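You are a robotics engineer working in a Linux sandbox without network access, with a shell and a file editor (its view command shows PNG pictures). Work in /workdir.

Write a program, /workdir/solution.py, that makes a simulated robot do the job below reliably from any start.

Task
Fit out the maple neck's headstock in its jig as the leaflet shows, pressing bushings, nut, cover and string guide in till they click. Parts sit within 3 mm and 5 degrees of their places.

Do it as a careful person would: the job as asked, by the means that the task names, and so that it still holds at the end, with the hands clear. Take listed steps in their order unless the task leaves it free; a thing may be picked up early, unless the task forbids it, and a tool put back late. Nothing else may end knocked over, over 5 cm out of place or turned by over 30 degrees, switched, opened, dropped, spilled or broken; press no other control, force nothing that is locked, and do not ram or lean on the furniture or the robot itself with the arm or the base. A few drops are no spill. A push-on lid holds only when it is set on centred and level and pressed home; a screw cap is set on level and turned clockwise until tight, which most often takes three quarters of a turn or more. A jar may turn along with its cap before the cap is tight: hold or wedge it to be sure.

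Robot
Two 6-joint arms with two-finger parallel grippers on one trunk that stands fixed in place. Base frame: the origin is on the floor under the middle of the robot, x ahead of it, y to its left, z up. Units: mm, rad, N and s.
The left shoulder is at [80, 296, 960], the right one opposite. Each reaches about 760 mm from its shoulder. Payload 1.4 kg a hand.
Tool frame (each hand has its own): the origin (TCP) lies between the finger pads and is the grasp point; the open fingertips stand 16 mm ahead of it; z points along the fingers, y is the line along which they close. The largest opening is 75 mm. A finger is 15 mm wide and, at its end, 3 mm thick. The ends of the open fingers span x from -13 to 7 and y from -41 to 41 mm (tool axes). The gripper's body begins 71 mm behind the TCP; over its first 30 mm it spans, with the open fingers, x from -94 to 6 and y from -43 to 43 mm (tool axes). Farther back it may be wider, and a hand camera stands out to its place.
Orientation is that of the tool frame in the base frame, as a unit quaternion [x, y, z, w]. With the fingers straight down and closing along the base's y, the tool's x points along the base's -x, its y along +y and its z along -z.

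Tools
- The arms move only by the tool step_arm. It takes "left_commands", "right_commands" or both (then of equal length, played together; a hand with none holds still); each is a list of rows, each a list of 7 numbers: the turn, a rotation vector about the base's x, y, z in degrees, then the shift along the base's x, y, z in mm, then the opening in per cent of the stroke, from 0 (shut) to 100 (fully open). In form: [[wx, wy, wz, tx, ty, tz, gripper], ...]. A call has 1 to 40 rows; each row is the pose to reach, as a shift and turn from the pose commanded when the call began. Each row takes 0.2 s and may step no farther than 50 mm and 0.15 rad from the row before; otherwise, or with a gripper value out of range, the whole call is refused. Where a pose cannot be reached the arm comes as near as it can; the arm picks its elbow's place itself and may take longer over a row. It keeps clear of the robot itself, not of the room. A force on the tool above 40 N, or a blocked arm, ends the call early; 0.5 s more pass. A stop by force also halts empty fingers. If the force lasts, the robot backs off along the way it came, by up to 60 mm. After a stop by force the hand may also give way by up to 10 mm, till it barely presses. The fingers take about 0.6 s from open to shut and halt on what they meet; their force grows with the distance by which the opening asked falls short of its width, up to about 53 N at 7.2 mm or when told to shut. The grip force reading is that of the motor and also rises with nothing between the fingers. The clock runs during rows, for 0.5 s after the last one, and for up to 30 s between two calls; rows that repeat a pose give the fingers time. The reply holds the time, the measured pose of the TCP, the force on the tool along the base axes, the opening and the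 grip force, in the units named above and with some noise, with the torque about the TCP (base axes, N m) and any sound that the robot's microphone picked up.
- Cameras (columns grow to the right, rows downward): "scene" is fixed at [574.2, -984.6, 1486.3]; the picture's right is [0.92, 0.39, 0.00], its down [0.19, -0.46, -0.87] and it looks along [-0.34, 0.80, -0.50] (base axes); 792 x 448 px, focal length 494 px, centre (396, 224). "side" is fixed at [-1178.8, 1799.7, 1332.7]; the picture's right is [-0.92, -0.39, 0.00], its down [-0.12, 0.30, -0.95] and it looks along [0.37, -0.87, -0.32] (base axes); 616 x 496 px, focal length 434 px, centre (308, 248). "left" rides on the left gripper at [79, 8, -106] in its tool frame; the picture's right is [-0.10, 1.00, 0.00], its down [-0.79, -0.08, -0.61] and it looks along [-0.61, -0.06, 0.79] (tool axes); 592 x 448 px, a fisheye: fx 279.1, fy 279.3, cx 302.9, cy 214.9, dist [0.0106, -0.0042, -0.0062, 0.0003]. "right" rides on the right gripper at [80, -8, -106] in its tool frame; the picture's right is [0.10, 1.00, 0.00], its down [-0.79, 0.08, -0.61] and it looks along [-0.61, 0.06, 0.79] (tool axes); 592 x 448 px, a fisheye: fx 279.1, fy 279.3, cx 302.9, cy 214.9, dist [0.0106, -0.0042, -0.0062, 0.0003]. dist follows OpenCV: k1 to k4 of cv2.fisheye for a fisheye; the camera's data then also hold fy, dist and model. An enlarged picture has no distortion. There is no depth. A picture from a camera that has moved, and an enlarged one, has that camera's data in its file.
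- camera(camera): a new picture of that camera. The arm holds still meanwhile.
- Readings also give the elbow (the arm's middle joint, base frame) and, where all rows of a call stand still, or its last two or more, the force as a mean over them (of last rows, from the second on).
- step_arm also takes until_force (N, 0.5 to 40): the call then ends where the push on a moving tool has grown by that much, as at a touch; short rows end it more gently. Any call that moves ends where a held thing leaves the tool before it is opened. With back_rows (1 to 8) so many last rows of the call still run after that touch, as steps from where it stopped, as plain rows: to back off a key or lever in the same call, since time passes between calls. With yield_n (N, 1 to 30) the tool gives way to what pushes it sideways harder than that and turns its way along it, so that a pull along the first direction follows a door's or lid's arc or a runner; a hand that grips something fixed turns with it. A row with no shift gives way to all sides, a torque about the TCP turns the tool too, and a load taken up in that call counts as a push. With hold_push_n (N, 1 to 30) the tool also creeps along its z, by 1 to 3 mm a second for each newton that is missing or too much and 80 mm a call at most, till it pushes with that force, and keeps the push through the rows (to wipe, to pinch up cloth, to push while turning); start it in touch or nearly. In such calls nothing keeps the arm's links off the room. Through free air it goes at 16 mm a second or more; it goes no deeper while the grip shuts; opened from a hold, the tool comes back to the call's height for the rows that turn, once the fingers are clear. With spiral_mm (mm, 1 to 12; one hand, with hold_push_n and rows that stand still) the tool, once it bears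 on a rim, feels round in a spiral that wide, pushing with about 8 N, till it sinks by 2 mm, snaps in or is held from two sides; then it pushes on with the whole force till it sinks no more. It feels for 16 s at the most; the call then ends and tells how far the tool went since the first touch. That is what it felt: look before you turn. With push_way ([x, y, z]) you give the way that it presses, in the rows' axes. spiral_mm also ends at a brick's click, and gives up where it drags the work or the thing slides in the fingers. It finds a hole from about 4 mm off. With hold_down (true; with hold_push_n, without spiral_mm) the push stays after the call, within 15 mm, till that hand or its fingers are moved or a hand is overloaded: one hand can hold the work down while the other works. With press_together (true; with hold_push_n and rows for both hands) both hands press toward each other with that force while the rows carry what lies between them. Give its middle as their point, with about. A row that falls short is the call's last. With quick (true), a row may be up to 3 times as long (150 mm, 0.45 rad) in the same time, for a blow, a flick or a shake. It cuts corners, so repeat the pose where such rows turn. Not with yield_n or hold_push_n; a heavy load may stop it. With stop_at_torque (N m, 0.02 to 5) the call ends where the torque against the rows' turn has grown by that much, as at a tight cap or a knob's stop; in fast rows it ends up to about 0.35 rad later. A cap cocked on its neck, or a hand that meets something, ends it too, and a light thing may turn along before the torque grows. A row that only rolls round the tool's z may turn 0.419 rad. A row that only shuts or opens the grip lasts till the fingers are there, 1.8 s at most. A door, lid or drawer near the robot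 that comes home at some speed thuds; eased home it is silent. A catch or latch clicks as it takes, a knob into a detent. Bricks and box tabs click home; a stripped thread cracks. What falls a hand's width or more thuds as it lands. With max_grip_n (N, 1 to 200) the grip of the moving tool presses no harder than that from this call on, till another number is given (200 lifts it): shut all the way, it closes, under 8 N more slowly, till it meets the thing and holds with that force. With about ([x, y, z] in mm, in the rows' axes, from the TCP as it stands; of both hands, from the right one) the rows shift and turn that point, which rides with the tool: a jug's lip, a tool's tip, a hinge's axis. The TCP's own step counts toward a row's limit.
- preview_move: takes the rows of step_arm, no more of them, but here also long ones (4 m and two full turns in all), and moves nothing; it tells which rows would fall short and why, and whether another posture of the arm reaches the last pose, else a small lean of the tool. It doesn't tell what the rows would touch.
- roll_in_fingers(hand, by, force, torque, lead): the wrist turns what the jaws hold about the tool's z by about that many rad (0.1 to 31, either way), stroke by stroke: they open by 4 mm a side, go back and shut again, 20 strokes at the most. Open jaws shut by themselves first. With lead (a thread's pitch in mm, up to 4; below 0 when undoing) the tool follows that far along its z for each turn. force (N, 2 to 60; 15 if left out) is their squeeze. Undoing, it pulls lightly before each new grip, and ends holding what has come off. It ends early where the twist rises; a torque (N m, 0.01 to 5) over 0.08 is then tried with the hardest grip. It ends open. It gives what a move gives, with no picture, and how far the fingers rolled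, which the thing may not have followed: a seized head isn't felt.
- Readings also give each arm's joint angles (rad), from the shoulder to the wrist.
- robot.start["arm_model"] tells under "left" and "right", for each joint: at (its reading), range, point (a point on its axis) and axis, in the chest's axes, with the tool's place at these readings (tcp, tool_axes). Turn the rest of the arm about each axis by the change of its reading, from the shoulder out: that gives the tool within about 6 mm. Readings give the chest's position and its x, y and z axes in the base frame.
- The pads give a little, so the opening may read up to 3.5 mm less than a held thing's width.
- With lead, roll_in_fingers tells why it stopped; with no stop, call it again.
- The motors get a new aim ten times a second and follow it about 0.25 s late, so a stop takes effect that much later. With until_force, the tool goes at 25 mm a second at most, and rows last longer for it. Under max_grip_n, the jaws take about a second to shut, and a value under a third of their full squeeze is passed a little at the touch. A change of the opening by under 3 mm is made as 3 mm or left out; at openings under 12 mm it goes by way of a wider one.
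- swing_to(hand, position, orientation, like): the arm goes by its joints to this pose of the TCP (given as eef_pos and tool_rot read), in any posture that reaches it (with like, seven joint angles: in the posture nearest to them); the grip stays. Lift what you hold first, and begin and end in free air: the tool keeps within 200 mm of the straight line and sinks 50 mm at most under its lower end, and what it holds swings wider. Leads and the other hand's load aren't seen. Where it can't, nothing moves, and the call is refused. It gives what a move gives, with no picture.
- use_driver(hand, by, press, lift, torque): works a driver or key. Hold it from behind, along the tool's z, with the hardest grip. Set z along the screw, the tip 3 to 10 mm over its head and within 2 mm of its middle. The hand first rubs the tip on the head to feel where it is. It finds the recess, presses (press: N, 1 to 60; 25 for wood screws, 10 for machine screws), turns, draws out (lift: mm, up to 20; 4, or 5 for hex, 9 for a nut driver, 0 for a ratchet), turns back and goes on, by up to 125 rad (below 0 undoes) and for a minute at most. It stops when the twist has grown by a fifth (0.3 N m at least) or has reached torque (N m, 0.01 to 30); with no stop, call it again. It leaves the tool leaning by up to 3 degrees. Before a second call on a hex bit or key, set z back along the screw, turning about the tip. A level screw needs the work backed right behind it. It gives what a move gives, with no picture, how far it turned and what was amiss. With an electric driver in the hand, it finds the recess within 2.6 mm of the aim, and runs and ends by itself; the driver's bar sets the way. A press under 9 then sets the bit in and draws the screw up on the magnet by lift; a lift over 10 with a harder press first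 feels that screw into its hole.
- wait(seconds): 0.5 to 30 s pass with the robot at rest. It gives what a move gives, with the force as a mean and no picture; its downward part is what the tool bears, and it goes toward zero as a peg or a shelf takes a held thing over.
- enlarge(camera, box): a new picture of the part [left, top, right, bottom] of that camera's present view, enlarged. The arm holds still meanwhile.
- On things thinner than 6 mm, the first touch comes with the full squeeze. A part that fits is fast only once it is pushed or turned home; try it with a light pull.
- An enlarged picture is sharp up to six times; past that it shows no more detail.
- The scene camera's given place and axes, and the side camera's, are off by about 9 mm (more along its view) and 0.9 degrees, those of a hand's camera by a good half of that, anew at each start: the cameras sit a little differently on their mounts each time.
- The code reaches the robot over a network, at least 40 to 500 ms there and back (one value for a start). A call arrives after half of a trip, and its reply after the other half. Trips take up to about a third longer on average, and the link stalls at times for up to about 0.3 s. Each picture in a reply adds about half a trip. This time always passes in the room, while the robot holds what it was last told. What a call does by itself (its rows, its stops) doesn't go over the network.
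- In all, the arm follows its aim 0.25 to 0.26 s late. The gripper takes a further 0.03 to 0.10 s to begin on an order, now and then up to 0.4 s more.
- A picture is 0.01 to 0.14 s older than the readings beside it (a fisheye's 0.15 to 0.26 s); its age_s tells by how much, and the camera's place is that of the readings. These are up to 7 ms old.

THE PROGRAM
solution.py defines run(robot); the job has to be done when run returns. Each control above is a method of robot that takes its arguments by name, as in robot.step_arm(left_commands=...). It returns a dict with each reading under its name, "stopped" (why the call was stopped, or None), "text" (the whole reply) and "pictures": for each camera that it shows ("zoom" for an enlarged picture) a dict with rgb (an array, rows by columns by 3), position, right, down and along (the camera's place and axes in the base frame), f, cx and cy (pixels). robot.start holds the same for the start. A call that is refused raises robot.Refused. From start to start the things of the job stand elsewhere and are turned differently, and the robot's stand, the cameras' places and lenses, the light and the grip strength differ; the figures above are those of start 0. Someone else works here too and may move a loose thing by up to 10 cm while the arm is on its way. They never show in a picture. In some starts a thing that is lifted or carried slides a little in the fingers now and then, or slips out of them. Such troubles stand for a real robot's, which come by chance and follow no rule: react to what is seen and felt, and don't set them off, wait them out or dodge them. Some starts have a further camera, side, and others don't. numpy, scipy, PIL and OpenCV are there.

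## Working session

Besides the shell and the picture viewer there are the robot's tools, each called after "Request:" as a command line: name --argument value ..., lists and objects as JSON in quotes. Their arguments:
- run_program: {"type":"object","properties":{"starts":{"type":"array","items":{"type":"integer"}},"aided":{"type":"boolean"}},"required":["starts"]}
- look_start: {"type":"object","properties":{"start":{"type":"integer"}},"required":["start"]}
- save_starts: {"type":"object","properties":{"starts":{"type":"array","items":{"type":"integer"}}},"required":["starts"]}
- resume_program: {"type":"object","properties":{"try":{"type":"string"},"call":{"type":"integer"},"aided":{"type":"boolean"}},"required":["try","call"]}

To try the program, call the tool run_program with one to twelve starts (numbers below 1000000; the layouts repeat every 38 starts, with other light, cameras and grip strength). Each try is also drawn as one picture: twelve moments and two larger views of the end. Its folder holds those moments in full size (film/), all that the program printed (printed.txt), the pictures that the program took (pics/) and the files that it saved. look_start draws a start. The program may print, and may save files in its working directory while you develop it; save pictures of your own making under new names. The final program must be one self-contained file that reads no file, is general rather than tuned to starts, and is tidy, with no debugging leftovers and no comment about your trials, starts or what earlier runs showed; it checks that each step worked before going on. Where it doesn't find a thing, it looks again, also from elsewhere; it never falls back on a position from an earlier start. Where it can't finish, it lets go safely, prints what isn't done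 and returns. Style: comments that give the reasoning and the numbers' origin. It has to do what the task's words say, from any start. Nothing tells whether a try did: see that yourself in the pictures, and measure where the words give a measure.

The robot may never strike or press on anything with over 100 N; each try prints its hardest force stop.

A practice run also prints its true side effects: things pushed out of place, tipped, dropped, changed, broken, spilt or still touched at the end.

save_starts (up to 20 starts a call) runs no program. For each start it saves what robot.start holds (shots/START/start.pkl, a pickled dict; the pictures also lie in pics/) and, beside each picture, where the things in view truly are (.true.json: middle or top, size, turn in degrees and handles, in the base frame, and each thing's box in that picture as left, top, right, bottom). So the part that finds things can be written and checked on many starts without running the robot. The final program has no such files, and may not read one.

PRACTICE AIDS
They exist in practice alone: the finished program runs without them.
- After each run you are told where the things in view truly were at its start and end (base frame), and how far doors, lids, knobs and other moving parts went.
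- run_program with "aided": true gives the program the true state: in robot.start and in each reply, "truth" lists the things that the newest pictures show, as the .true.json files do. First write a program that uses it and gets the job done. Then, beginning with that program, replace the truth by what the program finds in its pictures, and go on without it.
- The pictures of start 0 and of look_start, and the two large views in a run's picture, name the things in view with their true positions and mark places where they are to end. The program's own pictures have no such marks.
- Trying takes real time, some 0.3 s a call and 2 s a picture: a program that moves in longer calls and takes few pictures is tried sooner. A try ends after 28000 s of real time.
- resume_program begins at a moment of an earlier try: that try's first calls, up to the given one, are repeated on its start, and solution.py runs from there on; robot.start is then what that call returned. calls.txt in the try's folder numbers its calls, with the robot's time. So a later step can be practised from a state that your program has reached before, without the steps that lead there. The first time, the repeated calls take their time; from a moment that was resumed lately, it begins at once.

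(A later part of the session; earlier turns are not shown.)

```bash
cd /workdir && cat dev/src/f_job.py dev/src/i_run.py; cat dev/pics.py dev/log.py
```

```text
# --------------------------------------------------------------------------- finding things

class Eyes:
    """Calibrates the arms and keeps the picture of the bench up to date."""

    # Views (tilt, yaw, distance) that differ enough to tell an arm's errors apart.
    ROUND = ((25, -40, 90), (0, 50, 80), (30, 0, 70), (15, 80, 80), (10, -80, 80))

    def __init__(self, robot):
        self.calibration, self.bench = Calibration(), Bench()
        self.arms = self.right, self.left = [Arm(robot, side, self.calibration) for side in ('right', 'left')]
        self.right.partner, self.left.partner = self.left, self.right
        self.busy = []  # the arms that are out over the bench

    @staticmethod
    def rest_pose(arm):
        return hand_at((300, np.sign(arm.pivots[0, 1]) * 400, 950))

    def park(self, keep=None):
        for arm in self.busy:
            if arm is not keep:
                arm.travel(self.rest_pose(arm), CRUISE + 18)
        self.busy = [keep] if keep else []

    def go(self, arm, goal, hang=18.0):
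        """Take the hand to a pose, over everything on the bench; `hang` mm hang below its TCP."""
        self.park(arm)
        arm.travel(goal, CRUISE + hang)

    def find(self, arm, shape, guess, point, reach, swing):
        """Make a landmark of the shape, whose `point` is within about `reach` mm of where `guess` puts it."""
        for aside in ((0, 0), (0, 90), (-60, -90), (80, 0), (60, 180), (60, -180)):
            T = shift(*aside) @ guess
            self.go(arm, vantage(arm, carry(T, point), 200, 10))
            view = self.bench.mask(hide_fingers(arm.look(), 8))
            T, _ = search(shape, view, turned(T, carry(T, point), np.arange(-swing, swing + 1, 1.5)), reach, 2.0)
            place = carry(T, point)
            try:
                self.go(arm, vantage(arm, place, 150))
            except Failure:
                continue
            view = self.bench.mask(hide_fingers(arm.look(around(place, 120)), 8))
            fit = locate(shape, view, T, place, 40, 6, range(-24, 25, 8))
            print('find', s6(fit.T), fit.support, fit.count)  # DEV
            if fit.support > 0.68 and fit.count > 100:
                landmark = Landmark(self.calibration, shape, fit.T)
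                landmark.sighted(view, fit)
                return landmark
        raise Failure('a thing that the job needs is not to be found')

    def sight(self, arm, landmark, point, tilt, yaw, back, shape=None, doubt=15):
        """Improve the calibration by one more view of a landmark, which may seem `doubt` mm off."""
        place = carry(landmark.T, point)
        self.go(arm, vantage(arm, place, back, tilt, yaw))
        view = self.bench.mask(hide_fingers(arm.look(around(place, 65 + doubt)), 8))
        fit = locate(shape or landmark.shape, view, landmark.T, place, doubt, 3 if doubt < 30 else 6,
                     (0,) if doubt < 30 else range(-24, 25, 8))
        good = fit.support > 0.68 and fit.count > 60
        off = carry(fit.T, point) - place  # DEV
        chi = landmark.sighted(view, fit) if good else -1
        print('sight', arm.side, point, tilt, yaw, off, '%.2f %d chi %.1f' % (fit.support, fit.count, chi))  # DEV
        return good and chi < 10

    def study_neck(self, arm, places):
        """Sight the neck from all round, at these places along it. False if it has gone from its place."""
        missed = 0
        for view, y in zip(itertools.cycle(self.ROUND), places):
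            seen = self.sight(arm, self.bench.neck, (0, y, HEADSTOCK if y < NUT_END else FRETBOARD), *view)
            missed = 0 if seen else missed + 1
            if missed == 2:
                return False
        return True

    def find_neck(self, guess, swing):
        for _ in range(3):
            self.bench.neck = self.find(self.right, NECK, guess, (0, 20, HEADSTOCK), 220, swing)
            if self.study_neck(self.right, (20, 20, 80, 100, 20, 260)):
                return
            guess, swing = self.bench.neck.T, 30
        raise Failure('the neck is not made out')

    def calibrate(self):
        bench, right, left = self.bench, self.right, self.left
        for arm in self.arms:
            arm.swing(arm.angles(self.rest_pose(arm)))
        # The headstock lies in front of the right arm, the jig some 200 mm behind it.
        self.find_neck(shift(350, -250, BENCH), 12)
        bench.jig = self.find(right, JIG, shift(*carry(bench.neck.T, (200, 0, 0))), (0, 0, PLATE), 180, 6)
        for view in ((35, -35, 80), (30, 40, 80), (30, 0, 50), (10, 0, 70)):
            self.sight(right, bench.jig, (0, 0, PLATE), *view)
        self.sight_fingers(right, (-130, 0, 0))
        for _ in range(3):
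            if (any(self.sight(left, bench.neck, (0, y, FRETBOARD), 5, 0, 150, doubt=45) for y in (500, 460))
                    and self.study_neck(left, (500, 480, 430, 400, 480, 260))):
                break
            self.find_neck(bench.neck.T, 30)
        else:
            raise Failure("the left camera does not make out the neck")
        self.sight_fingers(left, (-160, 400, 0))
        for view in ((15, 0, 90), (30, -30, 80)):
            self.sight(left, bench.jig, (0, 538, 42), *view, shape=CRADLE)
        bench.rack = Landmark(self.calibration, RACK, bench.jig.T @ RACK_BY_JIG)
        if not any([self.sight(left, bench.rack, (0, y, RACK_TOP), 5, 0, 110, doubt=6) for y in (210, -55)]):
            bench.rack = self.find(left, RACK, bench.rack.T, (0, 80, RACK_TOP), 120, 6)

    def sight_fingers(self, arm, place):
        """Sight the fingertips against the bench, near a place given in the jig's frame."""
        for step in range(5):
            self.go(arm, hand_at(raised(self.bench.jig.T @ shift(*place), 130)[:3, 3] + (-25 * step, 30 * step, 0), 5))
            fit = arm.sight_fingers()
            print('fingers', s6(fit.T), fit.support)  # DEV
            if fit.support > 0.6:
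                return
        raise Failure(f'the {arm.side} camera does not make out its fingers')

    def examine(self, arm, part, T, reach):
        """Look for the part within `reach` mm of pose T. If it is there, it gets its new pose."""
        kind, place = part.kind, carry(T, part.kind.middle)
        return self.read(self.bench.mask(arm.look(around(place, kind.radius + reach)), part), part, T, reach)

    def read(self, view, part, T, reach):
        kind = part.kind
        floor = min(self.bench.ground(carry(T, kind.middle)), part.shape.bottom(T) + kind.entry + 1)
        fit = recognise(kind, view, turned(T, T[:3, 3], kind.yaws(T, 10)), reach, floor + 0.7)
        print('   see', part.kind.name, s6(fit.T), '%.2f %d' % (fit.support, fit.count))  # DEV
        if fit.support > 0.6 and fit.count > 40:
            part.T = fit.T @ spin(z=-yaw_of(inv(T) @ fit.T) * kind.round)  # a round part's roll doesn't show
            return True
        return False

    def visit(self, arm, part, T, reach):
        """Like `examine`, from a good vantage."""
        self.go(arm, vantage(arm, carry(T, part.kind.middle), 70))
        return self.examine(arm, part, T, reach)

    def nearer_arm(self, place):
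        return min(self.arms, key=lambda arm: norm(place - arm.pivots[0]))

    def glance(self, arm, kind, points=None):
        """A view in which to search for a kind. Between two frets, the fretboard looks like the cover."""
        view = self.bench.mask(arm.look(points))
        if kind is COVERS:
            view.cover(NECK, self.bench.neck.T)
        return view

    def lost(self, kind):
        return [part for part in self.bench.all_of(kind) if part.T is None]

    def inspect(self, arm, part, place):
        """Look at a doubtful find from several sides. A part shows at one pose in two views; a pattern doesn't."""
        kind, fits, pairs = part.kind, {}, []
        for yaw in (-45, 45, 0, -90):
            self.go(arm, vantage(arm, place, 80, 5, yaw))
            view = self.glance(arm, kind, around(place, kind.radius + 14))
            fits[view] = guesses(self.bench, kind, view, place, 14, kind.rests)[:3]
            for one, other in (both for both in itertools.permutations(fits, 2) if view in both):
                for fit in fits[one]:
                    again = recognise(kind, other, [fit.T], 3, kind.shape.bottom(fit.T) + 0.7)
                    if norm(carry(again.T, kind.middle) - carry(fit.T, kind.middle)) < 2.5:
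                        pairs.append((fit, again))
            for fit, again in sorted(pairs, key=lambda pair: -pair[0].merit - pair[1].merit)[:1]:
                print('   inspect', kind.name, s6(fit.T), s6(again.T), 'lean %.0f' % lean_of(fit.T), '%.2f %.2f' % (fit.support, again.support))  # DEV
                if min(fit.support, again.support) > 0.55 and fit.support + again.support > 1.3:
                    part.T = fit.T
                    return
            # From some sides, polished metal hides by mirroring the bench. So one good view earns more looks.
            if len(fits) > 1 and all(fit.support < 0.65 for some in fits.values() for fit in some):
                return

    def scan(self, arm, centre, kind, duds, tiles):
        """From high up, zoom in on the `tiles` and on each spot near `centre` that has the kind's colour.

        `duds` are the places that have been tried in vain.
        """
        bench, hints = self.bench, []
        self.go(arm, vantage(arm, centre, 220))
        places = spots(self.glance(arm, kind), centre + (0, 0, 12), 240, kind.tone, kind.size)[:10]
        print('scan', arm.side, centre, len(places))  # DEV
        for count, place in enumerate([*tiles, *places]):
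            known = any(norm(part.T[:2, 3] - place[:2]) < 22 for part in bench.parts if part.T is not None)
            if len(self.lost(kind)) <= sum(hint.support > 0.85 for hint in hints):
                break
            if count >= len(tiles) and (known or sum(norm(dud - place) < 15 for dud in duds) > 1):
                continue
            view = self.glance(arm, kind, around(place, kind.radius + 20))
            fits = guesses(bench, kind, view, place, 20, kind.rests[:1])
            if fits and fits[0].support > 0.75 and fits[0].T[2, 3] < BENCH + 2 and kind in (HEADS, BUSHINGS):
                self.lost(kind)[0].T = fits[0].T  # standing on the bare bench, these can't be mistaken
                print('   see', kind.name, s6(fits[0].T), '%.2f %d' % (fits[0].support, fits[0].count))  # DEV
                continue
            fits += guesses(bench, kind, view, place, 20, kind.rests[1:])
            hints += sorted((fit for fit in fits if fit.support > 0.5), key=lambda fit: -fit.merit)[:1]
            print('   hint', place, [(carry(f.T, kind.middle).round().tolist(), round(lean_of(f.T)), round(float(f.support), 2)) for f in sorted(fits, key=lambda f: -f.merit)[:2]])  # DEV
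            duds.append(place)
        tried = []
        for hint in sorted(hints, key=lambda hint: -hint.support):
            place = carry(hint.T, kind.middle)
            if self.lost(kind) and len(tried) < 4 and all(norm(place - other) > 10 for other in tried):
                tried.append(place)
                with contextlib.suppress(Failure):  # it may be out of reach
                    self.inspect(arm, self.lost(kind)[0], place)

    def hunt(self, kind, near, closely=False):
        """Search the bench for the lost parts of a kind, beginning near a place and in the strip before the jig.

        Gold hardly stands out on maple, so the first 55 mm round that place can be searched closely, tile by tile.
        """
        strips = [carry(self.bench.jig.T, [(x, y, 0) for y in (-60, 140, 340, 540)]) for x in (-100, -210, 10)]
        tiles = np.vstack([near, ring(*near, 35, 6)])[:7 * closely]
        tiles[:, 2] = self.bench.ground(tiles) + 6
        duds = []
        for centre in [near, *(centre for strip in strips for centre in strip[np.argsort(norm(strip - near))])]:
            if self.lost(kind):
                self.scan(self.nearer_arm(centre), np.r_[centre[:2], BENCH], kind, duds, tiles)
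                tiles = []

    def seek(self, kind):
        """Look for the parts of a kind that have just got lost."""
        parts = [part for part in self.lost(kind) if part.last is not None]
        for part in parts:
            for T in part.homes[::-1]:
                if part.T is None and norm((part.last - T[:3, 3])[:2]) < 60:
                    self.visit(self.nearer_arm(part.last), part, T, 8)
        for part in parts:
            if part.T is None:
                self.hunt(kind, part.last, closely=True)
            part.last = None

    def survey(self):
        """Find all the parts: those of the rack at their places there, the machine heads on the bench."""
        bench, left = self.bench, self.left
        places = [(NUTS, -78, RACK_TOP), (GUIDES, -42, 4), (COVERS, 0, 8)] + [(BUSHINGS, y, RACK_TOP) for _, y in PINS]
        for first in range(0, len(places), 3):
            self.go(left, vantage(left, carry(bench.rack.T, (0, places[first + 1][1], RACK_TOP)), 90))
            for kind, y, z in places[first:first + 3]:
                self.examine(left, self.lost(kind)[0], bench.rack.T @ shift(0, y, z), 18)
        self.hunt(HEADS, carry(bench.jig.T, (-100, 40, 0)))
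        for kind, y, _ in places[:4]:
            self.hunt(kind, carry(bench.rack.T, (0, y, 0)))
        for part in bench.parts:
            part.homes = [] if part.T is None else [part.T]

# --------------------------------------------------------------------------- the job

# The seats, in the jig's frame and in the neck's. The buttons point outward. The far row comes first.
HEAD_SEATS = [shift(x, y, POCKET) @ spin(z=0 if x > 0 else 180) for x, y in HOLES[::-1]]
NECK_SEATS = {BUSHINGS: [shift(x, y, HEADSTOCK - BUSHINGS.entry) for x, y in HOLES[::-1]],
              NUTS: [shift(*NUT_SLOT, FRETBOARD - NUTS.entry)],
              COVERS: [shift(*COVER_SLOT, HEADSTOCK - COVERS.entry)],
              GUIDES: [shift(*GUIDE_HOLE, HEADSTOCK - GUIDES.entry)]}


class Job(Hands):
    """The leaflet's steps."""

    def fill(self, kind, base, seats, middle):
        """Fit a part in each seat, and check them all together."""
        parts = self.bench.all_of(kind)
        for _ in range(4):
            for seat in seats:
                if not any(part.seat is not None and norm((part.seat - seat)[:3, 3]) < 1 for part in parts):
                    self.install(kind, base, seat)
            views = self.views_of(base, middle)
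            astray = [part for part in parts if not self.is_seated(views, part, base.T @ part.seat)]
            if kind.press is not None:  # these have clicked, or were seen to be home
                return
            # Handling a part that is well seated can only do harm, so a doubt is first checked from close by.
            astray = [part for part in astray
                      if not self.is_seated(self.views_of(base, part.seat[:3, 3]), part, base.T @ part.seat)]
            if not astray:
                return
            for part in astray:
                part.lose(part.T[:3, 3])
        raise Failure(f'not every {kind.name} stays in its place')

    def fit_heads(self):
        self.fill(HEADS, self.bench.jig, HEAD_SEATS, (0, 0, PLATE))

    def lower_neck(self):
        for _ in range(4):
            carrier = NeckCarry(self)
            try:
                return carrier.run()
            except Failure:
                print('MISHAP', __import__('sys').exc_info()[1])  # DEV
                carrier.retreat()
            self.find_neck(carrier.start, 30)
            self.fit_heads()
        raise Failure('the neck does not go onto the jig')

    def fit_on_neck(self, kind):
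        seats = NECK_SEATS[kind]
        self.fill(kind, self.bench.neck, seats, np.mean(seats, 0)[:3, 3])

    def finish(self):
        """Lay down whatever is still in a hand, and take the hands away."""
        for arm in self.busy:
            with contextlib.suppress(Failure):
                if arm.part:
                    self.put_away(arm)
            with contextlib.suppress(Failure):
                if arm.held is not None:  # the neck, or a part that could not be carried off: straight down with it
                    place = arm.tool()[:3, 3]
                    hang = place[2] - (arm.tool() @ arm.held)[2, 3]
                    arm.load = 0
                    arm.move(raised(arm.tool(), min(0, self.bench.ground(place) + max(hang, 18) - place[2])), 4)
                    arm.grip(min(arm.width + 16, 75))
                    arm.held = None
        for arm in self.busy:
            try:
                arm.travel(self.rest_pose(arm), CRUISE + 30)
            except Failure:
                with contextlib.suppress(Failure):
                    arm.swing(arm.angles(self.rest_pose(arm)))
        self.busy = []

    def steps(self):
        return [('finding the things', lambda: (self.calibrate(), self.survey())),
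                ('the machine heads', self.fit_heads),
                ('the neck', self.lower_neck),
                ('the bushings', lambda: self.fit_on_neck(BUSHINGS)),
                ('the nut', lambda: self.fit_on_neck(NUTS)),
                ('the truss rod cover', lambda: self.fit_on_neck(COVERS)),
                ('the string guide', lambda: self.fit_on_neck(GUIDES))]


def run(robot):
    job = Job(robot)
    steps, setbacks = job.steps(), 0
    while steps and setbacks < 5:  # a step that is begun again leaves alone what it has done
        try:
            steps[0][1]()
            checkpoint(job, str(8 - len(steps)))  # DEV
            steps.pop(0)
        except Exception as failure:  # whatever has gone wrong, the hands must be freed
            print(f'Trouble with {steps[0][0]}: {failure}.')
            __import__('traceback').print_exc(file=_out)  # DEV
            setbacks += 1
            job.finish()
    job.finish()
    print('Not done: ' + ', '.join(name for name, _ in steps) if steps else 'The headstock is fitted out.')
import sys,glob,os
from PIL import Image,ImageDraw
d=sys.argv[1];want=[int(a) for a in sys.argv[4:]];cols,size=int(sys.argv[2]),int(sys.argv[3])
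ns=[int(l.split()[0]) for l in open(d+'/calls.txt') if l.split()[-1] in('enlarge','camera')]
fs=[f for f in sorted(glob.glob(d+'/pics/*.png'),key=lambda f:int(os.path.basename(f).split('_')[0])) if not os.path.basename(f).startswith('000_')]
F=dict(zip(ns,fs))
if len(want)==2: want=[n for n in ns if want[0]<=n<=want[1]]
M=Image.new('RGB',(cols*size,(len(want)+cols-1)//cols*size))
for k,n in enumerate(want):
    im=Image.open(F[n]).convert('RGB').resize((size,size),Image.LANCZOS);ImageDraw.Draw(im).text((3,3),str(n),fill='red');M.paste(im,(k%cols*size,k//cols*size))
M.save('v/a.png');print(len(ns),len(fs),want)

# ======================= development only
import pickle as _pk, time as _time
import builtins as _bi,sys as _sys
_out=open('dev.txt','w')
def print(*a,**k):
    _bi.print(*a,file=_out,flush=True)
    if str(a[0]).startswith(('Trouble','Not done','The head','calls')): _bi.print(*a)
_LOG={'calls':[],'views':[],'notes':[]}
class _Rec:
    def __init__(s,r): s._r=r;s.start=r.start;s.Refused=r.Refused;s.n=0
    def __getattr__(s,name):
        def f(**kw):
            s.n+=1;_LOG['n']=s.n
            if s.n>globals().get('_LIMIT',2200): raise SystemExit('dev call limit')
            try: r=getattr(s._r,name)(**kw)
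            except Exception as e:
                _LOG['calls'].append((name,kw,{'error':str(e)}));raise
            _LOG['calls'].append((name,kw,{k:(v if k!='pictures' else {c:{a:b for a,b in p.items() if a!='rgb'} for c,p in v.items()}) for k,v in r.items()}))
            if name=='step_arm' and _LOG.get('talk',1):
                t=[l for l in r['text'].split('\n') if not l.startswith(('time_s','left_','right_','chest ','left joints','right joints','left joint','right joint','stops so far'))]
                if t: print('   #%d'%s.n,' | '.join(t)[:400])
            return r
        return f
_look=Arm.look
def _look2(self,*a,**k):
    v=_look(self,*a,**k);v.n=_LOG['n']
    _LOG['views'].append(dict(n=v.n,side=self.side,T=v.T,tool=v.tool,width=v.width,state=v.state,lens={a:b for a,b in v.lens.items() if a!='rgb'}))
    return v
Arm.look=_look2
_Fit=Fit.__init__
def _Fit2(self,shape,views,T,*a,**k):
    _Fit(self,shape,views,T,*a,**k)
    name=[n for n,s in globals().items() if s is shape]
    _LOG['notes'].append(dict(kind='fit',shape=name[0] if name else '?',views=[getattr(v,'n',0) for v in views],T0=T,T=self.T,support=self.support,count=self.count,a=a,k=k))
Fit.__init__=_Fit2
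_run_arms=run_arms
def run_arms(plans,**k):
    before={a:(a.q.copy(),a.q_aim.copy()) for a in plans}
    try: return _run_arms(plans,**k)
    finally:
        import sys
        for a in plans: _LOG['notes'].append(dict(kind='run',n=_LOG['n'],side=a.side,who=[sys._getframe(i).f_code.co_name for i in (1,2,3)],q0=before[a][0],aim0=before[a][1],aims=np.array(plans[a]),q=a.q.copy(),tool=a.tool(),J=a.forward(a.q)[1],k=k))
np.set_printoptions(precision=2,suppress=True,linewidth=200)
def s6(T): s=six_of(T);return np.r_[s[:3],np.degrees(s[3:])]
class _P(_pk.Pickler):
    def persistent_id(s,o):
        if isinstance(o,_Rec): return 'robot'
        if isinstance(o,(type,Shape)) or type(o).__name__ in ('function','Kind'):
            for n,g in globals().items():
                if g is o: return n
def checkpoint(obj,name):
    with open('ck_%s.pkl'%name,'wb') as f: _P(f).dump(obj)
    print('== checkpoint',name,'call',_LOG['n'])
def restore(robot,path):
    class U(_pk.Unpickler):
        def persistent_load(s,n): return robot if n=='robot' else globals()[n]
    return U(open(path,'rb')).load()
_run=run
def run(robot):
    t0=_time.time();rec=_Rec(robot)
    try: _run(rec)
    finally:
        _LOG['start']={k:(v if k!='pictures' else {c:{a:b for a,b in p.items() if a!='rgb'} for c,p in v.items()}) for k,v in robot.start.items()}
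        _pk.dump(_LOG,open('log.pkl','wb'));print('calls',rec.n,'pics',len(_LOG['views']),'real %.0f s cpu %.0f s'%(_time.time()-t0,_time.process_time()))
```

```bash
cd /workdir && sed -n 668,730p runs/059_start61/calls.txt | awk '{printf "%s ", $0; print ""}' | grep -n -E "enlarge|camera" ; python3 dev/pics.py runs/059_start61 3 420 690 735
```

```text
1:668 1403.8 s enlarge 
3:670 1409.3 s enlarge 
12:679 1427.3 s enlarge 
22:689 1444.9 s enlarge 
30:697 1459.5 s enlarge 
40:707 1478.6 s enlarge 
42:709 1483.3 s enlarge 
44:711 1487.4 s enlarge 
46:713 1490.7 s enlarge 
48:715 1494.4 s camera 
49:716 1494.9 s enlarge 
50:717 1496.0 s enlarge 
51:718 1499.2 s enlarge 
52:719 1501.1 s enlarge 
53:720 1503.5 s enlarge 
54:721 1505.4 s enlarge 
55:722 1507.1 s enlarge 
56:723 1509.5 s enlarge 
57:724 1511.3 s enlarge 
58:725 1513.8 s enlarge 
59:726 1516.9 s enlarge 
60:727 1519.4 s enlarge 
61:728 1521.9 s enlarge 
62:729 1523.7 s enlarge 
259 259 [697, 707, 709, 711, 713, 715, 716, 717, 718, 719, 720, 721, 722, 723, 724, 725, 726, 727, 728, 729, 731, 733, 735]
```

View /workdir/v/a.png

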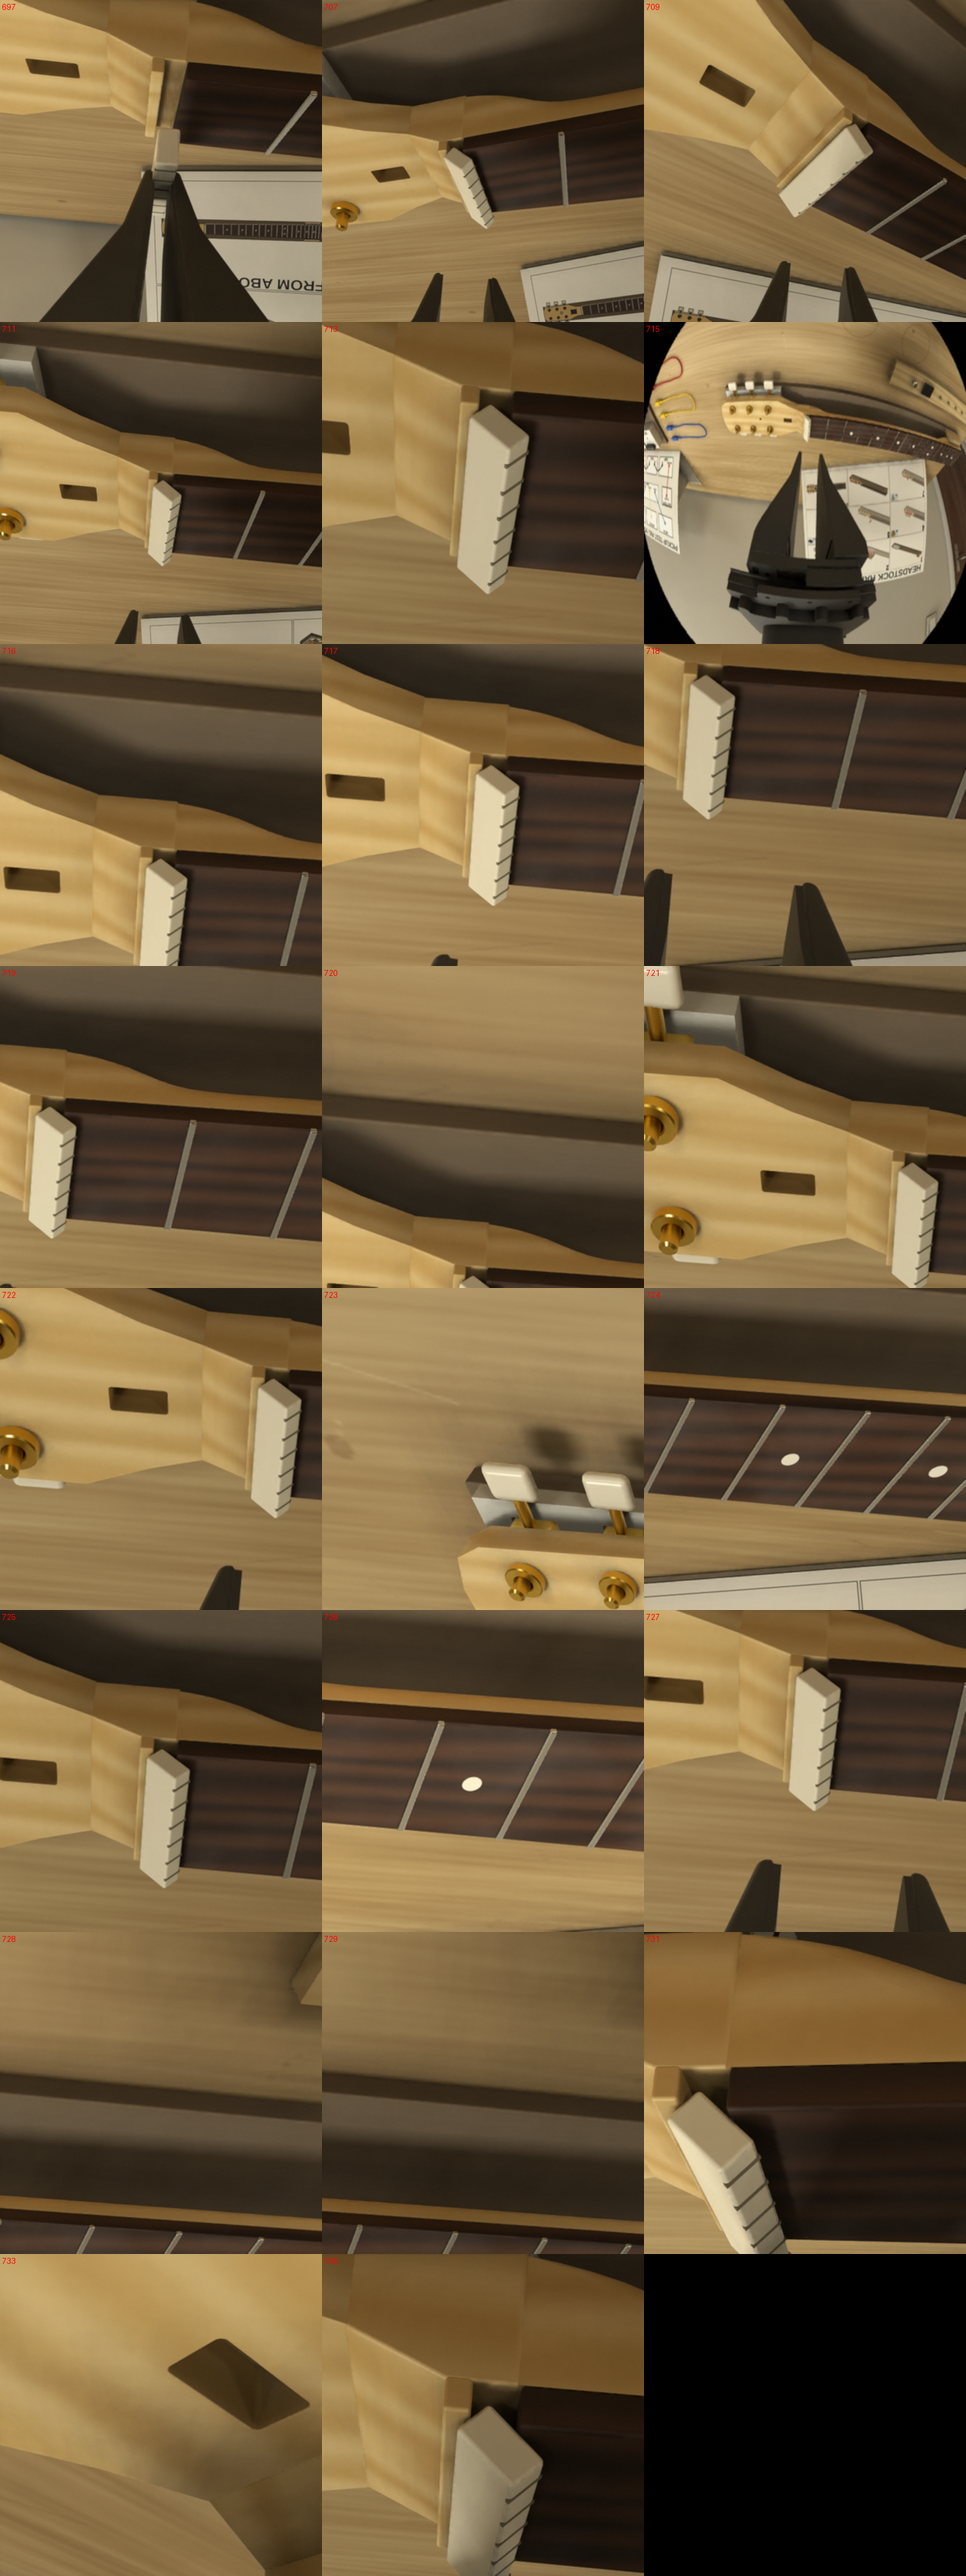

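```bash
cd /workdir && cat dev/src/e_world.py
```

```text
# --------------------------------------------------------------------------- things and their grips

TILTS, YAWS = np.arange(-50, 51, 5), np.arange(0, 360, 15)  # the grips that are considered, in degrees
ANY_WAY, EITHER_WAY, ONE_WAY = range(24), (0, 12), (0,)  # as indices into YAWS
DOWN = np.array([0.0, 0.0, -1.0])


def around(point, radius):
    """The corners of an octahedron, to tell a camera which space to take in."""
    return np.asarray(point) + radius * np.vstack([np.eye(3), -np.eye(3)])


def turned(T, point, angles):
    """T turned about the vertical through `point`, by each of the angles (degrees)."""
    return [shift(*point) @ spin(z=angle) @ shift(*-np.asarray(point)) @ T for angle in angles]


def pinch(height, tips, tilt, yaw, lean=0.0):
    """The tool's pose that pinches the z axis at `height`, with the fingers' lowest edge at `tips`."""
    sine, cosine = np.sin(np.radians(tilt)), np.cos(np.radians(tilt))
    end, back, front = FINGER[0][:3]
    x = (back + front) / 2 + 4 * sine  # a tilted pad holds a flat thing near its lower corner
    z = end - (height - tips - max((front - x) * sine, (back - x) * sine)) / cosine
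    return hand_at((0, 0, height), tilt, yaw, lean) @ shift(-x, 0, -z)


@functools.lru_cache(16)
def hand_points(opening):
    """Points on the hand in the tool's frame: fingers, palm, wrist motor and camera."""
    sections = np.array(FINGER)
    points = [*itertools.product((-94, -45, 8), (-48, 0, 48), [-60]), *itertools.product([-130], (-45, 45), [-180]),
              *around((86, 0, -115), 20)]
    for z in (14.3, 7, -2, -12.4, -24, -35, -46.7, -72):
        x0, x1, y0, y1 = (np.interp(-z, -sections[:, 0], column) for column in sections.T[1:])
        x0 = min(x0, 1.1 * (z + 72) - 94)  # the back edge counts as running straight to the palm's corner
        points += [(x, side * (opening / 2 + y), z)
                   for x in np.linspace(x0, x1, 4) for y in (y0 - 4, y1) for side in (-1, 1)]
    return np.array(points)


@dataclasses.dataclass(eq=False)
class Kind:
    """A kind of loose part. Heights are in the part's own frame."""

    name: str
    shape: Shape
    tone: tuple  # its colour and
    size: int  # its breadth, for spotting it from afar
    width: float  # It is pinched where it is this wide,
    height: float  # at this height,
    tips: float  # with the fingers reaching down to here,
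    grips: tuple  # and closing at one of these yaws.
    entry: float  # how far it goes into its hole
    over: float  # how far above its seat it first meets something: the hole's rim or the post's tip
    feet: list  # It enters with one of these points of its lower edge first,
    inside: float  # aimed this far inside the hole,
    tip: float  # tipped by so many degrees,
    sunk: float  # and has entered once it is this far down.
    falls: list  # the turns (degrees about x and y) after which it can also lie on level ground
    holds: list  # where it can be pinched then: height, width, and along which axis (None: any across z)
    press: float = None  # the opening of the fingers whose tips can press it home; None if it sits loose
    round: bool = False

    def __post_init__(self):
        self.opening, self.top = self.width + 10, self.shape.points[:, 2].max()
        self.middle = np.array([0, 0, self.height / 2])
        self.radius = norm(self.shape.points - self.middle).max()
        self.scene = max(48, 40 + self.radius)  # a picture of this radius also shows enough of what it sits in
        self.rests = [spin(*turn) @ shift(*-self.middle) for turn in [(0, 0)] + self.falls]
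        self.rests = [raised(T, -self.shape.bottom(T)) for T in self.rests]
        self.grasps = np.array([[pinch(self.height, self.tips, tilt, yaw) for yaw in YAWS] for tilt in TILTS])
        self.barred = np.where(np.isin(range(len(YAWS)), self.grips), 0, np.inf)
        self.turns = ANY_WAY if self.round else ONE_WAY

    def yaws(self, T, span=180):
        """The turns about the vertical that are worth trying when looking for it near pose T."""
        return [0] if self.round and abs(T[2, 2]) > 0.99 else sorted(range(-span, span + 1, 10), key=abs)

    def ways(self, foot):
        """The level directions in which `foot` lies from the middle, and in which it slides to the hole's wall."""
        low = unit(np.array(foot) if self.round else np.sign(foot))
        return low, -low if self.over > self.entry else low  # a bore's wall lies outside its post

    def tipped(self, foot, inside, depth, tip):
        """The part's pose over its seat with `foot` so far inside the rim and below it, tipped by `tip` degrees."""
        low, way = self.ways(foot)
        place = foot - inside * way + (depth - self.over) * DOWN
        return shift(*place) @ spin(*tip * np.cross(low, DOWN)) @ shift(*-np.array(foot))


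HEADS = Kind('machine head', HEAD, GOLD, 31, width=5.8, height=30, tips=22.5, grips=ANY_WAY, entry=5, over=5,
             feet=oblong(0, 0, 0, 21.6, 17.6), inside=3.5, tip=8, sunk=3.0, holds=[(30, 5.8, None)],
             falls=[(90, 0), (-90, 0), (102, 0), (-102, 0), (0, -90), (0, -106), (0, 140)])
BUSHINGS = Kind('bushing', BUSHING, GOLD, 31, width=14.2, height=8.5, tips=4.8, grips=ANY_WAY, entry=6.1, over=19.1,
                feet=ring(0, 0, 0, 3.2, 6), inside=1.8, tip=12, sunk=4.0, press=8.5, round=True,
                falls=[(0, 69), (0, 90), (0, 180)], holds=[(8.5, 14.2, None), (1.5, 9.5, None)])
NUTS = Kind('nut', NUT, WHITE, 21, width=6, height=8.5, tips=6, grips=EITHER_WAY, entry=4.8, over=4.8,
            feet=[(0, 3, 0)], inside=2, tip=5, sunk=2.0, press=0,
            falls=[(90, 0), (180, 0)], holds=[(7, 43, 0), (4, 43, 0)])
COVERS = Kind('truss rod cover', COVER, BLACK, 45, width=30, height=9.2, tips=6.8, grips=EITHER_WAY, entry=7.2,
              over=7.2, feet=oblong(0, 0, 0, 8, 16), inside=3, tip=12, sunk=3.2, press=0,
              falls=[(0, 38), (41, 0), (0, 90), (0, 180)], holds=[(9.2, 30, 1), (9.2, 24, 0), (1.5, 16, 1)])
GUIDES = Kind('string guide', GUIDE, STEEL, 21, width=12, height=15.5, tips=11, grips=ANY_WAY, entry=7.3, over=7.3,
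              feet=ring(0, 0, 0, 2, 6), inside=1.6, tip=15, sunk=3.2, press=0, round=True,
              falls=[(0, 74), (0, 90), (0, 180)], holds=[(15.5, 12, None), (3, 4, None)])


class Thing:
    """A shape at pose T. A part also has a kind, and has no pose while it is lost or in a hand."""

    def __init__(self, shape, T=None, kind=None):
        self.shape, self.T, self.kind = shape, T, kind
        self.seat = None  # once it is fitted: its pose in the frame of the jig or the neck
        self.last = None  # the place where it got lost
        self.homes = []  # its pose at the outset, and those in the seats that it was bound for
        self.doubts = 0  # how often in a row it has seemed to lie otherwise than was thought

    def lose(self, place):
        self.T, self.seat, self.last = None, None, np.array(place)


class Landmark(Thing):
    """A thing that lies level on the bench and whose pose is part of the calibration."""

    def __init__(self, calibration, shape, T):
        self.calibration, self.shape, self.name = calibration, shape, len(calibration.value)
        self.anchor = shift(T[0, 3], T[1, 3], BENCH) @ spin(z=yaw_of(T))
        calibration.add(self.name, np.zeros(6), (100, 100, 0.4, 0.0005, 0.001, 0.3))

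    @property
    def T(self):
        return self.anchor @ nudge(self.calibration.value[self.name])

    def sighted(self, view, fit):
        """Feed a fit to the calibration. Gives how far off it stays, in standard deviations."""
        seen = inv(view.T) @ fit.T
        # What the arm's model leaves out: about 0.3 mm and 1.5 mrad at the fingertips.
        tips = inv(fit.T) @ view.tool
        spread = np.array([six_of(tips @ nudge(row) @ inv(tips)) for row in np.diag([0.3] * 3 + [0.0015] * 3)])
        covariance = np.linalg.inv(fit.info + np.diag([1e-4] * 3 + [1] * 3)) + spread.T @ spread
        return self.calibration.observe([view.arm.side, self.name],
                                        functools.partial(self.miss, view.arm, view.state, seen), covariance)

    def miss(self, arm, state, seen):
        return six_of(inv(arm.camera(state) @ seen) @ self.T)


class Bench:
    """What is known to be where."""

    def __init__(self):
        self.neck = self.jig = self.rack = None
        # After a mishap, chance has a say in the choice of grips, and tool poses that have failed are shunned.
        self.whim, self.dice, self.shunned = 0.0, np.random.default_rng(0), []
        self.parts = [Thing(kind.shape, kind=kind) for kind in [HEADS] * 6 + [BUSHINGS] * 6 + [NUTS, COVERS, GUIDES]]

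    def all_of(self, kind):
        return [part for part in self.parts if part.kind is kind]

    def loose(self, kind):
        return [part for part in self.all_of(kind) if part.seat is None and part.T is not None]

    def things(self, skip=None):
        return [thing for thing in [self.neck, self.jig, self.rack, *self.parts]
                if thing is not None and thing is not skip and thing.T is not None]

    @staticmethod
    def beside(points, T, body):
        """How far the points lie outside the footprint of a body at pose T (below 0: inside)."""
        ways = ring(0, 0, 0, 1, 16) @ spin(z=yaw_of(T))[:3, :3].T
        return (points @ ways.T - (carry(T, body) @ ways.T).max(0)).max(-1)

    def surfaces(self):
        """The broad surfaces of rack, jig and neck: height, pose and body. Pins and leaflet bear nothing."""
        return [(carry(thing.T, body)[:, 2].max(), thing.T, body) for thing in self.things() if thing not in self.parts
                for body in thing.shape.bulk if 10 < np.ptp(body[:, 0]) < 100]

    def ground(self, places):
        """The height of the topmost surface at the place(s)."""
        return np.max([np.where(self.beside(places, T, body) < 0, height, BENCH)
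                       for height, T, body in self.surfaces()], 0)

    def is_ground(self, level, place, within):
        return np.any(np.abs(self.ground(np.vstack([place, ring(*place, within, 8)])) - level) < 1)

    def clearance(self, points, skip=None):
        """How clear the points are of everything: 1 stands for 6 mm beside a thing or 3 mm above it."""
        clear = (points[..., 2] - BENCH) / 3
        middle = points.reshape(-1, 3).mean(0)
        for thing in self.things(skip):
            for body in thing.shape.bulk:
                if self.beside(middle, thing.T, body) < 300:
                    above = (points[..., 2] - carry(thing.T, body)[:, 2].max()) / 3
                    low = above < 1
                    beside = self.beside(points[low], thing.T, body) / 6
                    clear[low] = np.minimum(clear[low], np.maximum(above[low], beside))
        return clear

    def mask(self, view, skip=None):
        """Rule out what the hand and the known parts (but one) hide in a view."""
        hide_fingers(view)
        for part in self.parts:
            if part is not skip and part.T is not None and norm(part.T[:3, 3] - view.T[:3, 3]) < 700:
                view.cover(part.shape, part.T, 1.0, self.ground(part.T[:3, 3]))
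        return view

    def free_spots(self):
        """Places on the bare bench, between its front edge and the jig, where a part can be set down."""
        spots = carry(self.jig.T, list(itertools.product(range(-215, -80, 25), range(-130, 400, 25), [0])))
        room = np.min([self.beside(spots, thing.T, body) for thing in self.things() for body in thing.shape.bulk], 0)
        return spots[room > min(50, room.max() - 5)]


def locate(shape, view, T, point, reach, swing, heights=(0,)):
    """Find a flat landmark near pose T: within `reach` mm at `point`, and `swing` degrees."""
    found = []
    for height in heights:
        poses = turned(raised(T, height), point, np.linspace(-swing, swing, 2 * int(swing / 1.5) + 1))
        found.append(search(shape, view, poses, reach, 1.5 if reach > 30 else 1.0))
    spread, slack = (10, 10, 10, 0.06, 0.06, 0.06), 3.5 if len(heights) > 1 else 2.0
    fits = [Fit(shape, [view], guess, spread, slack, frame=shift(*point))
            for guess, _ in sorted(found, key=lambda guess: -guess[1])[:2]]
    return max(fits, key=lambda fit: fit.support)


def recognise(kind, view, poses, reach, floor):
    """The fit of a part that lies within `reach` mm of one of the poses, as high up as they do."""
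    shape = kind.shape
    guess, _ = search(shape, view, poses, reach, 0.6, floor)
    yaw = 0.1 if len(kind.yaws(guess)) > 1 else 0.001
    T = Fit(shape, [view], guess, (3, 3, 1, 0.1, 0.1, yaw), 2.0, floor, frame=shift(*guess[:3, 3])).T
    # One picture tells the direction of a part well and its distance badly, so it is slid along
    # the line of sight till it rests on its ground. A standing part's lean under 5 degrees is noise.
    turn, middle = gap(guess, T)[3:], carry(T, kind.middle)
    leaning = norm(turn[:2]) > 0.09 or abs(guess[2, 2]) < 0.99
    if not leaning:
        T = pose(turn=turn * (0, 0, 1)) @ guess
        T = shift(*middle - carry(T, kind.middle)) @ T
    ray = middle - view.T[:3, 3]
    T = shift(*ray * (shape.bottom(guess) - shape.bottom(T)) / ray[2]) @ T
    lean = 0.05 if leaning else 0.003
    return Fit(shape, [view], T, (2, 2, 0.1, lean, lean, yaw), 1.0, floor, frame=shift(*T[:3, 3]))


def guesses(bench, kind, view, place, reach, rests):
    """Fits of a part near the line of sight through `place`: in each of these rests, on each ground there."""
    eye, fits = view.T[:3, 3], []
    for level in {BENCH} | {round(height) for height, _, _ in bench.surfaces()}:
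        spot = eye + (place - eye) * (level + 6 - eye[2]) / (place[2] - eye[2])
        for rest in rests if bench.is_ground(level, spot, 0.7 * reach) else []:
            poses = turned(shift(*spot[:2], level) @ rest, spot, kind.yaws(rest))
            fit = recognise(kind, view, poses, reach, level + 0.7)
            if fit.count > 40 and bench.is_ground(level, carry(fit.T, kind.middle), 4):
                fits.append(fit)
    return sorted(fits, key=lambda fit: -fit.merit)


def overlook(arm, tool, place, least):
    """The tool's pose, raised by `least` mm or till the camera looks down on the place at 45 degrees.

    Seen at a flatter angle, a small error in a thing's height makes a large one in its place.
    """
    camera = tool @ arm.camera_mount()
    way = place - camera[:3, 3]
    slant = max(np.pi / 4, np.arccos(-camera[2, 2]) - 0.5)  # it must stay within 0.5 rad of the picture's middle
    return raised(tool, max(least, norm(way[:2]) / np.tan(slant) + way[2]))


def vantage(arm, point, back, tilt=5, yaw=0):
    """A pose in reach, as near as can be to the one asked, that shows the point clear of the fingers."""
    grid = np.array(list(itertools.product(range(-20, 55, 5), range(-90, 91, 10), (-40, 0, 50, 100))))
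    aside = shift(0.325 * (106 + back) - 79, 0, -back)  # the point lies 18 degrees off the fingers' direction
    inward = unit((arm.pivots[0] - point) * (1, 1, 0))
    poses = np.array([hand_at(point + short * inward, *angles) @ aside for *angles, short in grid])
    cost = np.where(arm.room(poses) > 0.15, np.abs(grid - (tilt, yaw, 0)) @ (1, 0.3, 1), np.inf)
    if np.isinf(cost.min()):
        raise Failure(f'the {arm.side} arm cannot look at {np.round(point)}')
    return poses[cost.argmin()]


# --------------------------------------------------------------------------- choosing grips

CRUISE = BENCH + 72  # the tallest things in the way are the posts in the jig, 56 mm high
# The fingers open so many mm wider than what they take: widely if there is room, as a landing hand swings by 6 mm.
ROOMY, TIGHT = 19, 10
Move = collections.namedtuple('Move', 'cost arm grasp width spare goal last')  # last: the goal is the seat


def awkwardness(bench, arm, part, tools, height, opening=None):
    """How near each tool pose is to the arm's stops and to things other than the part; inf if it won't do."""
    room = np.minimum(arm.room(tools), arm.room(raised(tools, max(0, CRUISE - height) + 10)))
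    clear = np.zeros(room.shape)
    if room.max() > 0.04:
        reached, points = tools[room > 0.04], hand_points(opening or part.kind.opening)
        points = points @ np.swapaxes(reached[:, :3, :3], 1, 2) + reached[:, None, :3, 3]
        clear[room > 0.04] = bench.clearance(points, part).min(1)
    cost = 3 * np.maximum(0, 1 - room / 0.25) ** 2 + 3 * np.maximum(0, 1 - clear) ** 2
    for way in (gap(failed, tools) for failed in bench.shunned):
        cost += 1.5 * ((norm(way[..., :3]) < 15) & (norm(way[..., 3:]) < 0.35))
    return np.where(clear > 0.15, cost + bench.whim * bench.dice.random(room.shape), np.inf)


def grip_costs(bench, arm, part, T, spare=ROOMY):
    """For each of the kind's grips, how bad it is with the part at T and the fingers open by `spare` mm."""
    tools = T @ part.kind.grasps
    tilt = np.degrees(np.arcsin(-tools[..., 2, 0]))  # a level camera judges distance badly
    lean = np.degrees(np.arcsin(tools[..., 2, 1]))
    facing = np.cross(tools[..., :3, 1], (0, 0, 1))[..., :2] @ unit(T[:2, 3] - arm.pivots[0, :2])  # 1: straight out
    cost = awkwardness(bench, arm, part, tools, T[2, 3], part.kind.width + spare)
    cost += ((tilt - 5) / 40) ** 2 + (np.maximum(0, tilt - 30) / 15) ** 2 + (lean / 25) ** 2 + 0.15 * (1 - facing)
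    return np.where(tools[..., 2, 2] < -0.5, cost, np.inf)


def entry_costs(bench, arm, part, seat, grasps):
    """For each of the kind's feet and each grasp, how awkward the tipped entry is."""
    kind = part.kind
    poses = [seat @ kind.tipped(foot, kind.inside, 0, kind.tip) for foot in kind.feet]
    return np.array([awkwardness(bench, arm, part, T @ grasps, seat[2, 3]) for T in poses])


def seat_costs(bench, arm, part, seat):
    """For each of the kind's grips, how bad it is for bringing the part into its seat."""
    kind = part.kind
    upright = grip_costs(bench, arm, part, raised(seat, 3 + max(0, kind.entry - kind.tips)), TIGHT)
    return upright + 0.5 * entry_costs(bench, arm, part, seat, kind.grasps).min(0) + kind.barred


def match(take, put, turns):
    """The cheapest grip that serves at both ends of a move: its cost, the part's turn, its index."""
    total = take + np.array([np.roll(put, -turn, 1) for turn in turns])
    turn, *index = np.unravel_index(total.argmin(), total.shape)
    return total.min(), turns[turn], tuple(index)


def handover_spots(bench, arms, part):
    """Free spots on the bench, the handiest for all these arms first. An arm is most at ease 380 mm out."""
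    spots = bench.free_spots()
    reach = np.max([np.abs(norm(spots[:, :2] - arm.pivots[0, :2]) - 380) for arm in arms], 0)
    return spots[np.argsort(reach + 0.1 * norm(spots - part.T[:3, 3]))]


def standing_moves(bench, arms, part, spare, seat, end):
    """The moves that take a standing part toward its seat.

    Only the first arm reaches the seats, at the costs `end`. A part that it can't bring there in one go is first
    set down on the bench, by either arm, where and how it suits.
    """
    kind, first = part.kind, arms[0]
    take = {arm: grip_costs(bench, arm, part, part.T, spare) + kind.barred for arm in arms}
    cost, turn, index = match(take[first], end, kind.turns)
    yield Move(cost, first, kind.grasps[index], kind.width, spare, seat @ spin(z=YAWS[turn]), True)
    detour = 1.2 if kind is not COVERS else 2.5  # the cost of handling it twice; the cover tips over easily
    if cost > detour + end.min() and kind is not GUIDES:  # the guide doesn't stand on its pin
        for arm in (arm for arm in arms if take[arm].min() < np.inf):
            for spot in handover_spots(bench, (first, arm), part)[:6:3]:
                there = {a: grip_costs(bench, a, part, shift(*spot)) for a in {first, arm}}
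                for turn in ANY_WAY:
                    onward = match(np.roll(there[first], -turn, 1) + kind.barred, end, kind.turns)[0]
                    cost, _, index = match(take[arm], there[arm], [turn])
                    goal = shift(*spot) @ spin(z=YAWS[turn])
                    yield Move(cost + onward + detour, arm, kind.grasps[index], kind.width, spare, goal, False)


def fallen_grasps(part, height, width, axis):
    """The grasps that pinch a fallen part along a level line, at one of its kind's holds."""
    T, shape = part.T, part.shape
    point = carry(T, (0, 0, height))
    line = unit(np.cross(T[:3, 2], DOWN) + (0, 0.02, 0)) if axis is None else T[:3, axis]
    yaw, dip = np.degrees(np.arctan2(line[1], line[0])), min(4, point[2] - shape.bottom(T) - 1.2)
    grasps = [inv(T) @ shift(*point) @ pinch(0, -dip, tilt, yaw + side) for tilt in TILTS for side in (-90, 90)]
    return np.array([grasp for grasp in grasps
                     if abs(line[2]) < 0.25 and not shape.holds_any(carry(grasp, hand_points(width + TIGHT)))])


def righting_moves(bench, arms, part, spare, seat):
    """The moves for a fallen part: it is taken with the hand tilted one way, and put down tilted the other.

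    That turns it by some 80 degrees at most. Let go of within 12 degrees of upright, it stands.
    Otherwise it falls again, but onto a better side or in a handier place.
    """
    kind = part.kind
    for arm, (height, width, axis) in itertools.product(arms, kind.holds):
        grasps = fallen_grasps(part, height, width, axis)
        take = awkwardness(bench, arm, part, part.T @ grasps, part.T[2, 3], width + spare) if len(grasps) else [np.inf]
        if np.isinf(np.min(take)):
            continue
        grasps, take = grasps[take < np.inf], take[take < np.inf] + 0.5 * (width != kind.width)
        spot = handover_spots(bench, (arms[0], arm), part)[0]
        out = unit(spot[:2] - arms[0].pivots[0, :2])
        bearing = np.degrees(np.arctan2(*(spot - arm.pivots[0])[1::-1]))
        hands = np.array([hand_at(spot, tilt, bearing + yaw) for tilt in TILTS for yaw in (0, -60, 60)])
        goals = hands[:, None] @ np.linalg.inv(grasps)
        goals[..., 2, 3] += spot[2] - part.shape.bottom(goals)
        lean, top = np.degrees(np.arccos(np.clip(goals[..., 2, 2], -1, 1))), goals[..., :2, 2] @ out
        if kind is GUIDES:  # it doesn't stand. With its top pointing outward, it can be taken straight to its hole.
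            rest = 10 + np.abs(lean - 80) / 10 - 2 * top
        else:
            rest = np.where(lean < 12, lean / 10, 8 + lean / 20)
        cost = take + rest + awkwardness(bench, arm, part, goals @ grasps, spot[2], width + TIGHT)
        index = np.unravel_index(cost.argmin(), cost.shape)
        yield Move(cost[index], arm, grasps[index[1]], width, spare, goals[index], False)
        if kind is GUIDES and arm is arms[0] and width == kind.width:
            goals = np.array([seat @ spin(z=yaw) for yaw in YAWS])
            cost = take + awkwardness(bench, arm, part, raised(goals, 3)[:, None] @ grasps, seat[2, 3])
            cost += 0.5 * np.array([entry_costs(bench, arm, part, goal, grasps).min(0) for goal in goals])
            index = np.unravel_index(cost.argmin(), cost.shape)
            yield Move(cost[index], arm, grasps[index[1]], width, spare, goals[index[0]], True)


def next_move(bench, arms, part, seat, end):
    """The best next move toward its seat for a loose part; one of infinite cost if there is none."""
    best = Move(np.inf, *[None] * 6)
    for spare, risk in (ROOMY, 0), (TIGHT, 1.5):
        if best.cost > 2 + risk:
            moves = (standing_moves(bench, arms, part, spare, seat, end) if lean_of(part.T) < 25
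                     else righting_moves(bench, arms, part, spare, seat))
            best = min([best, *(move._replace(cost=move.cost + risk) for move in moves)], key=lambda move: move.cost)
    return best
```

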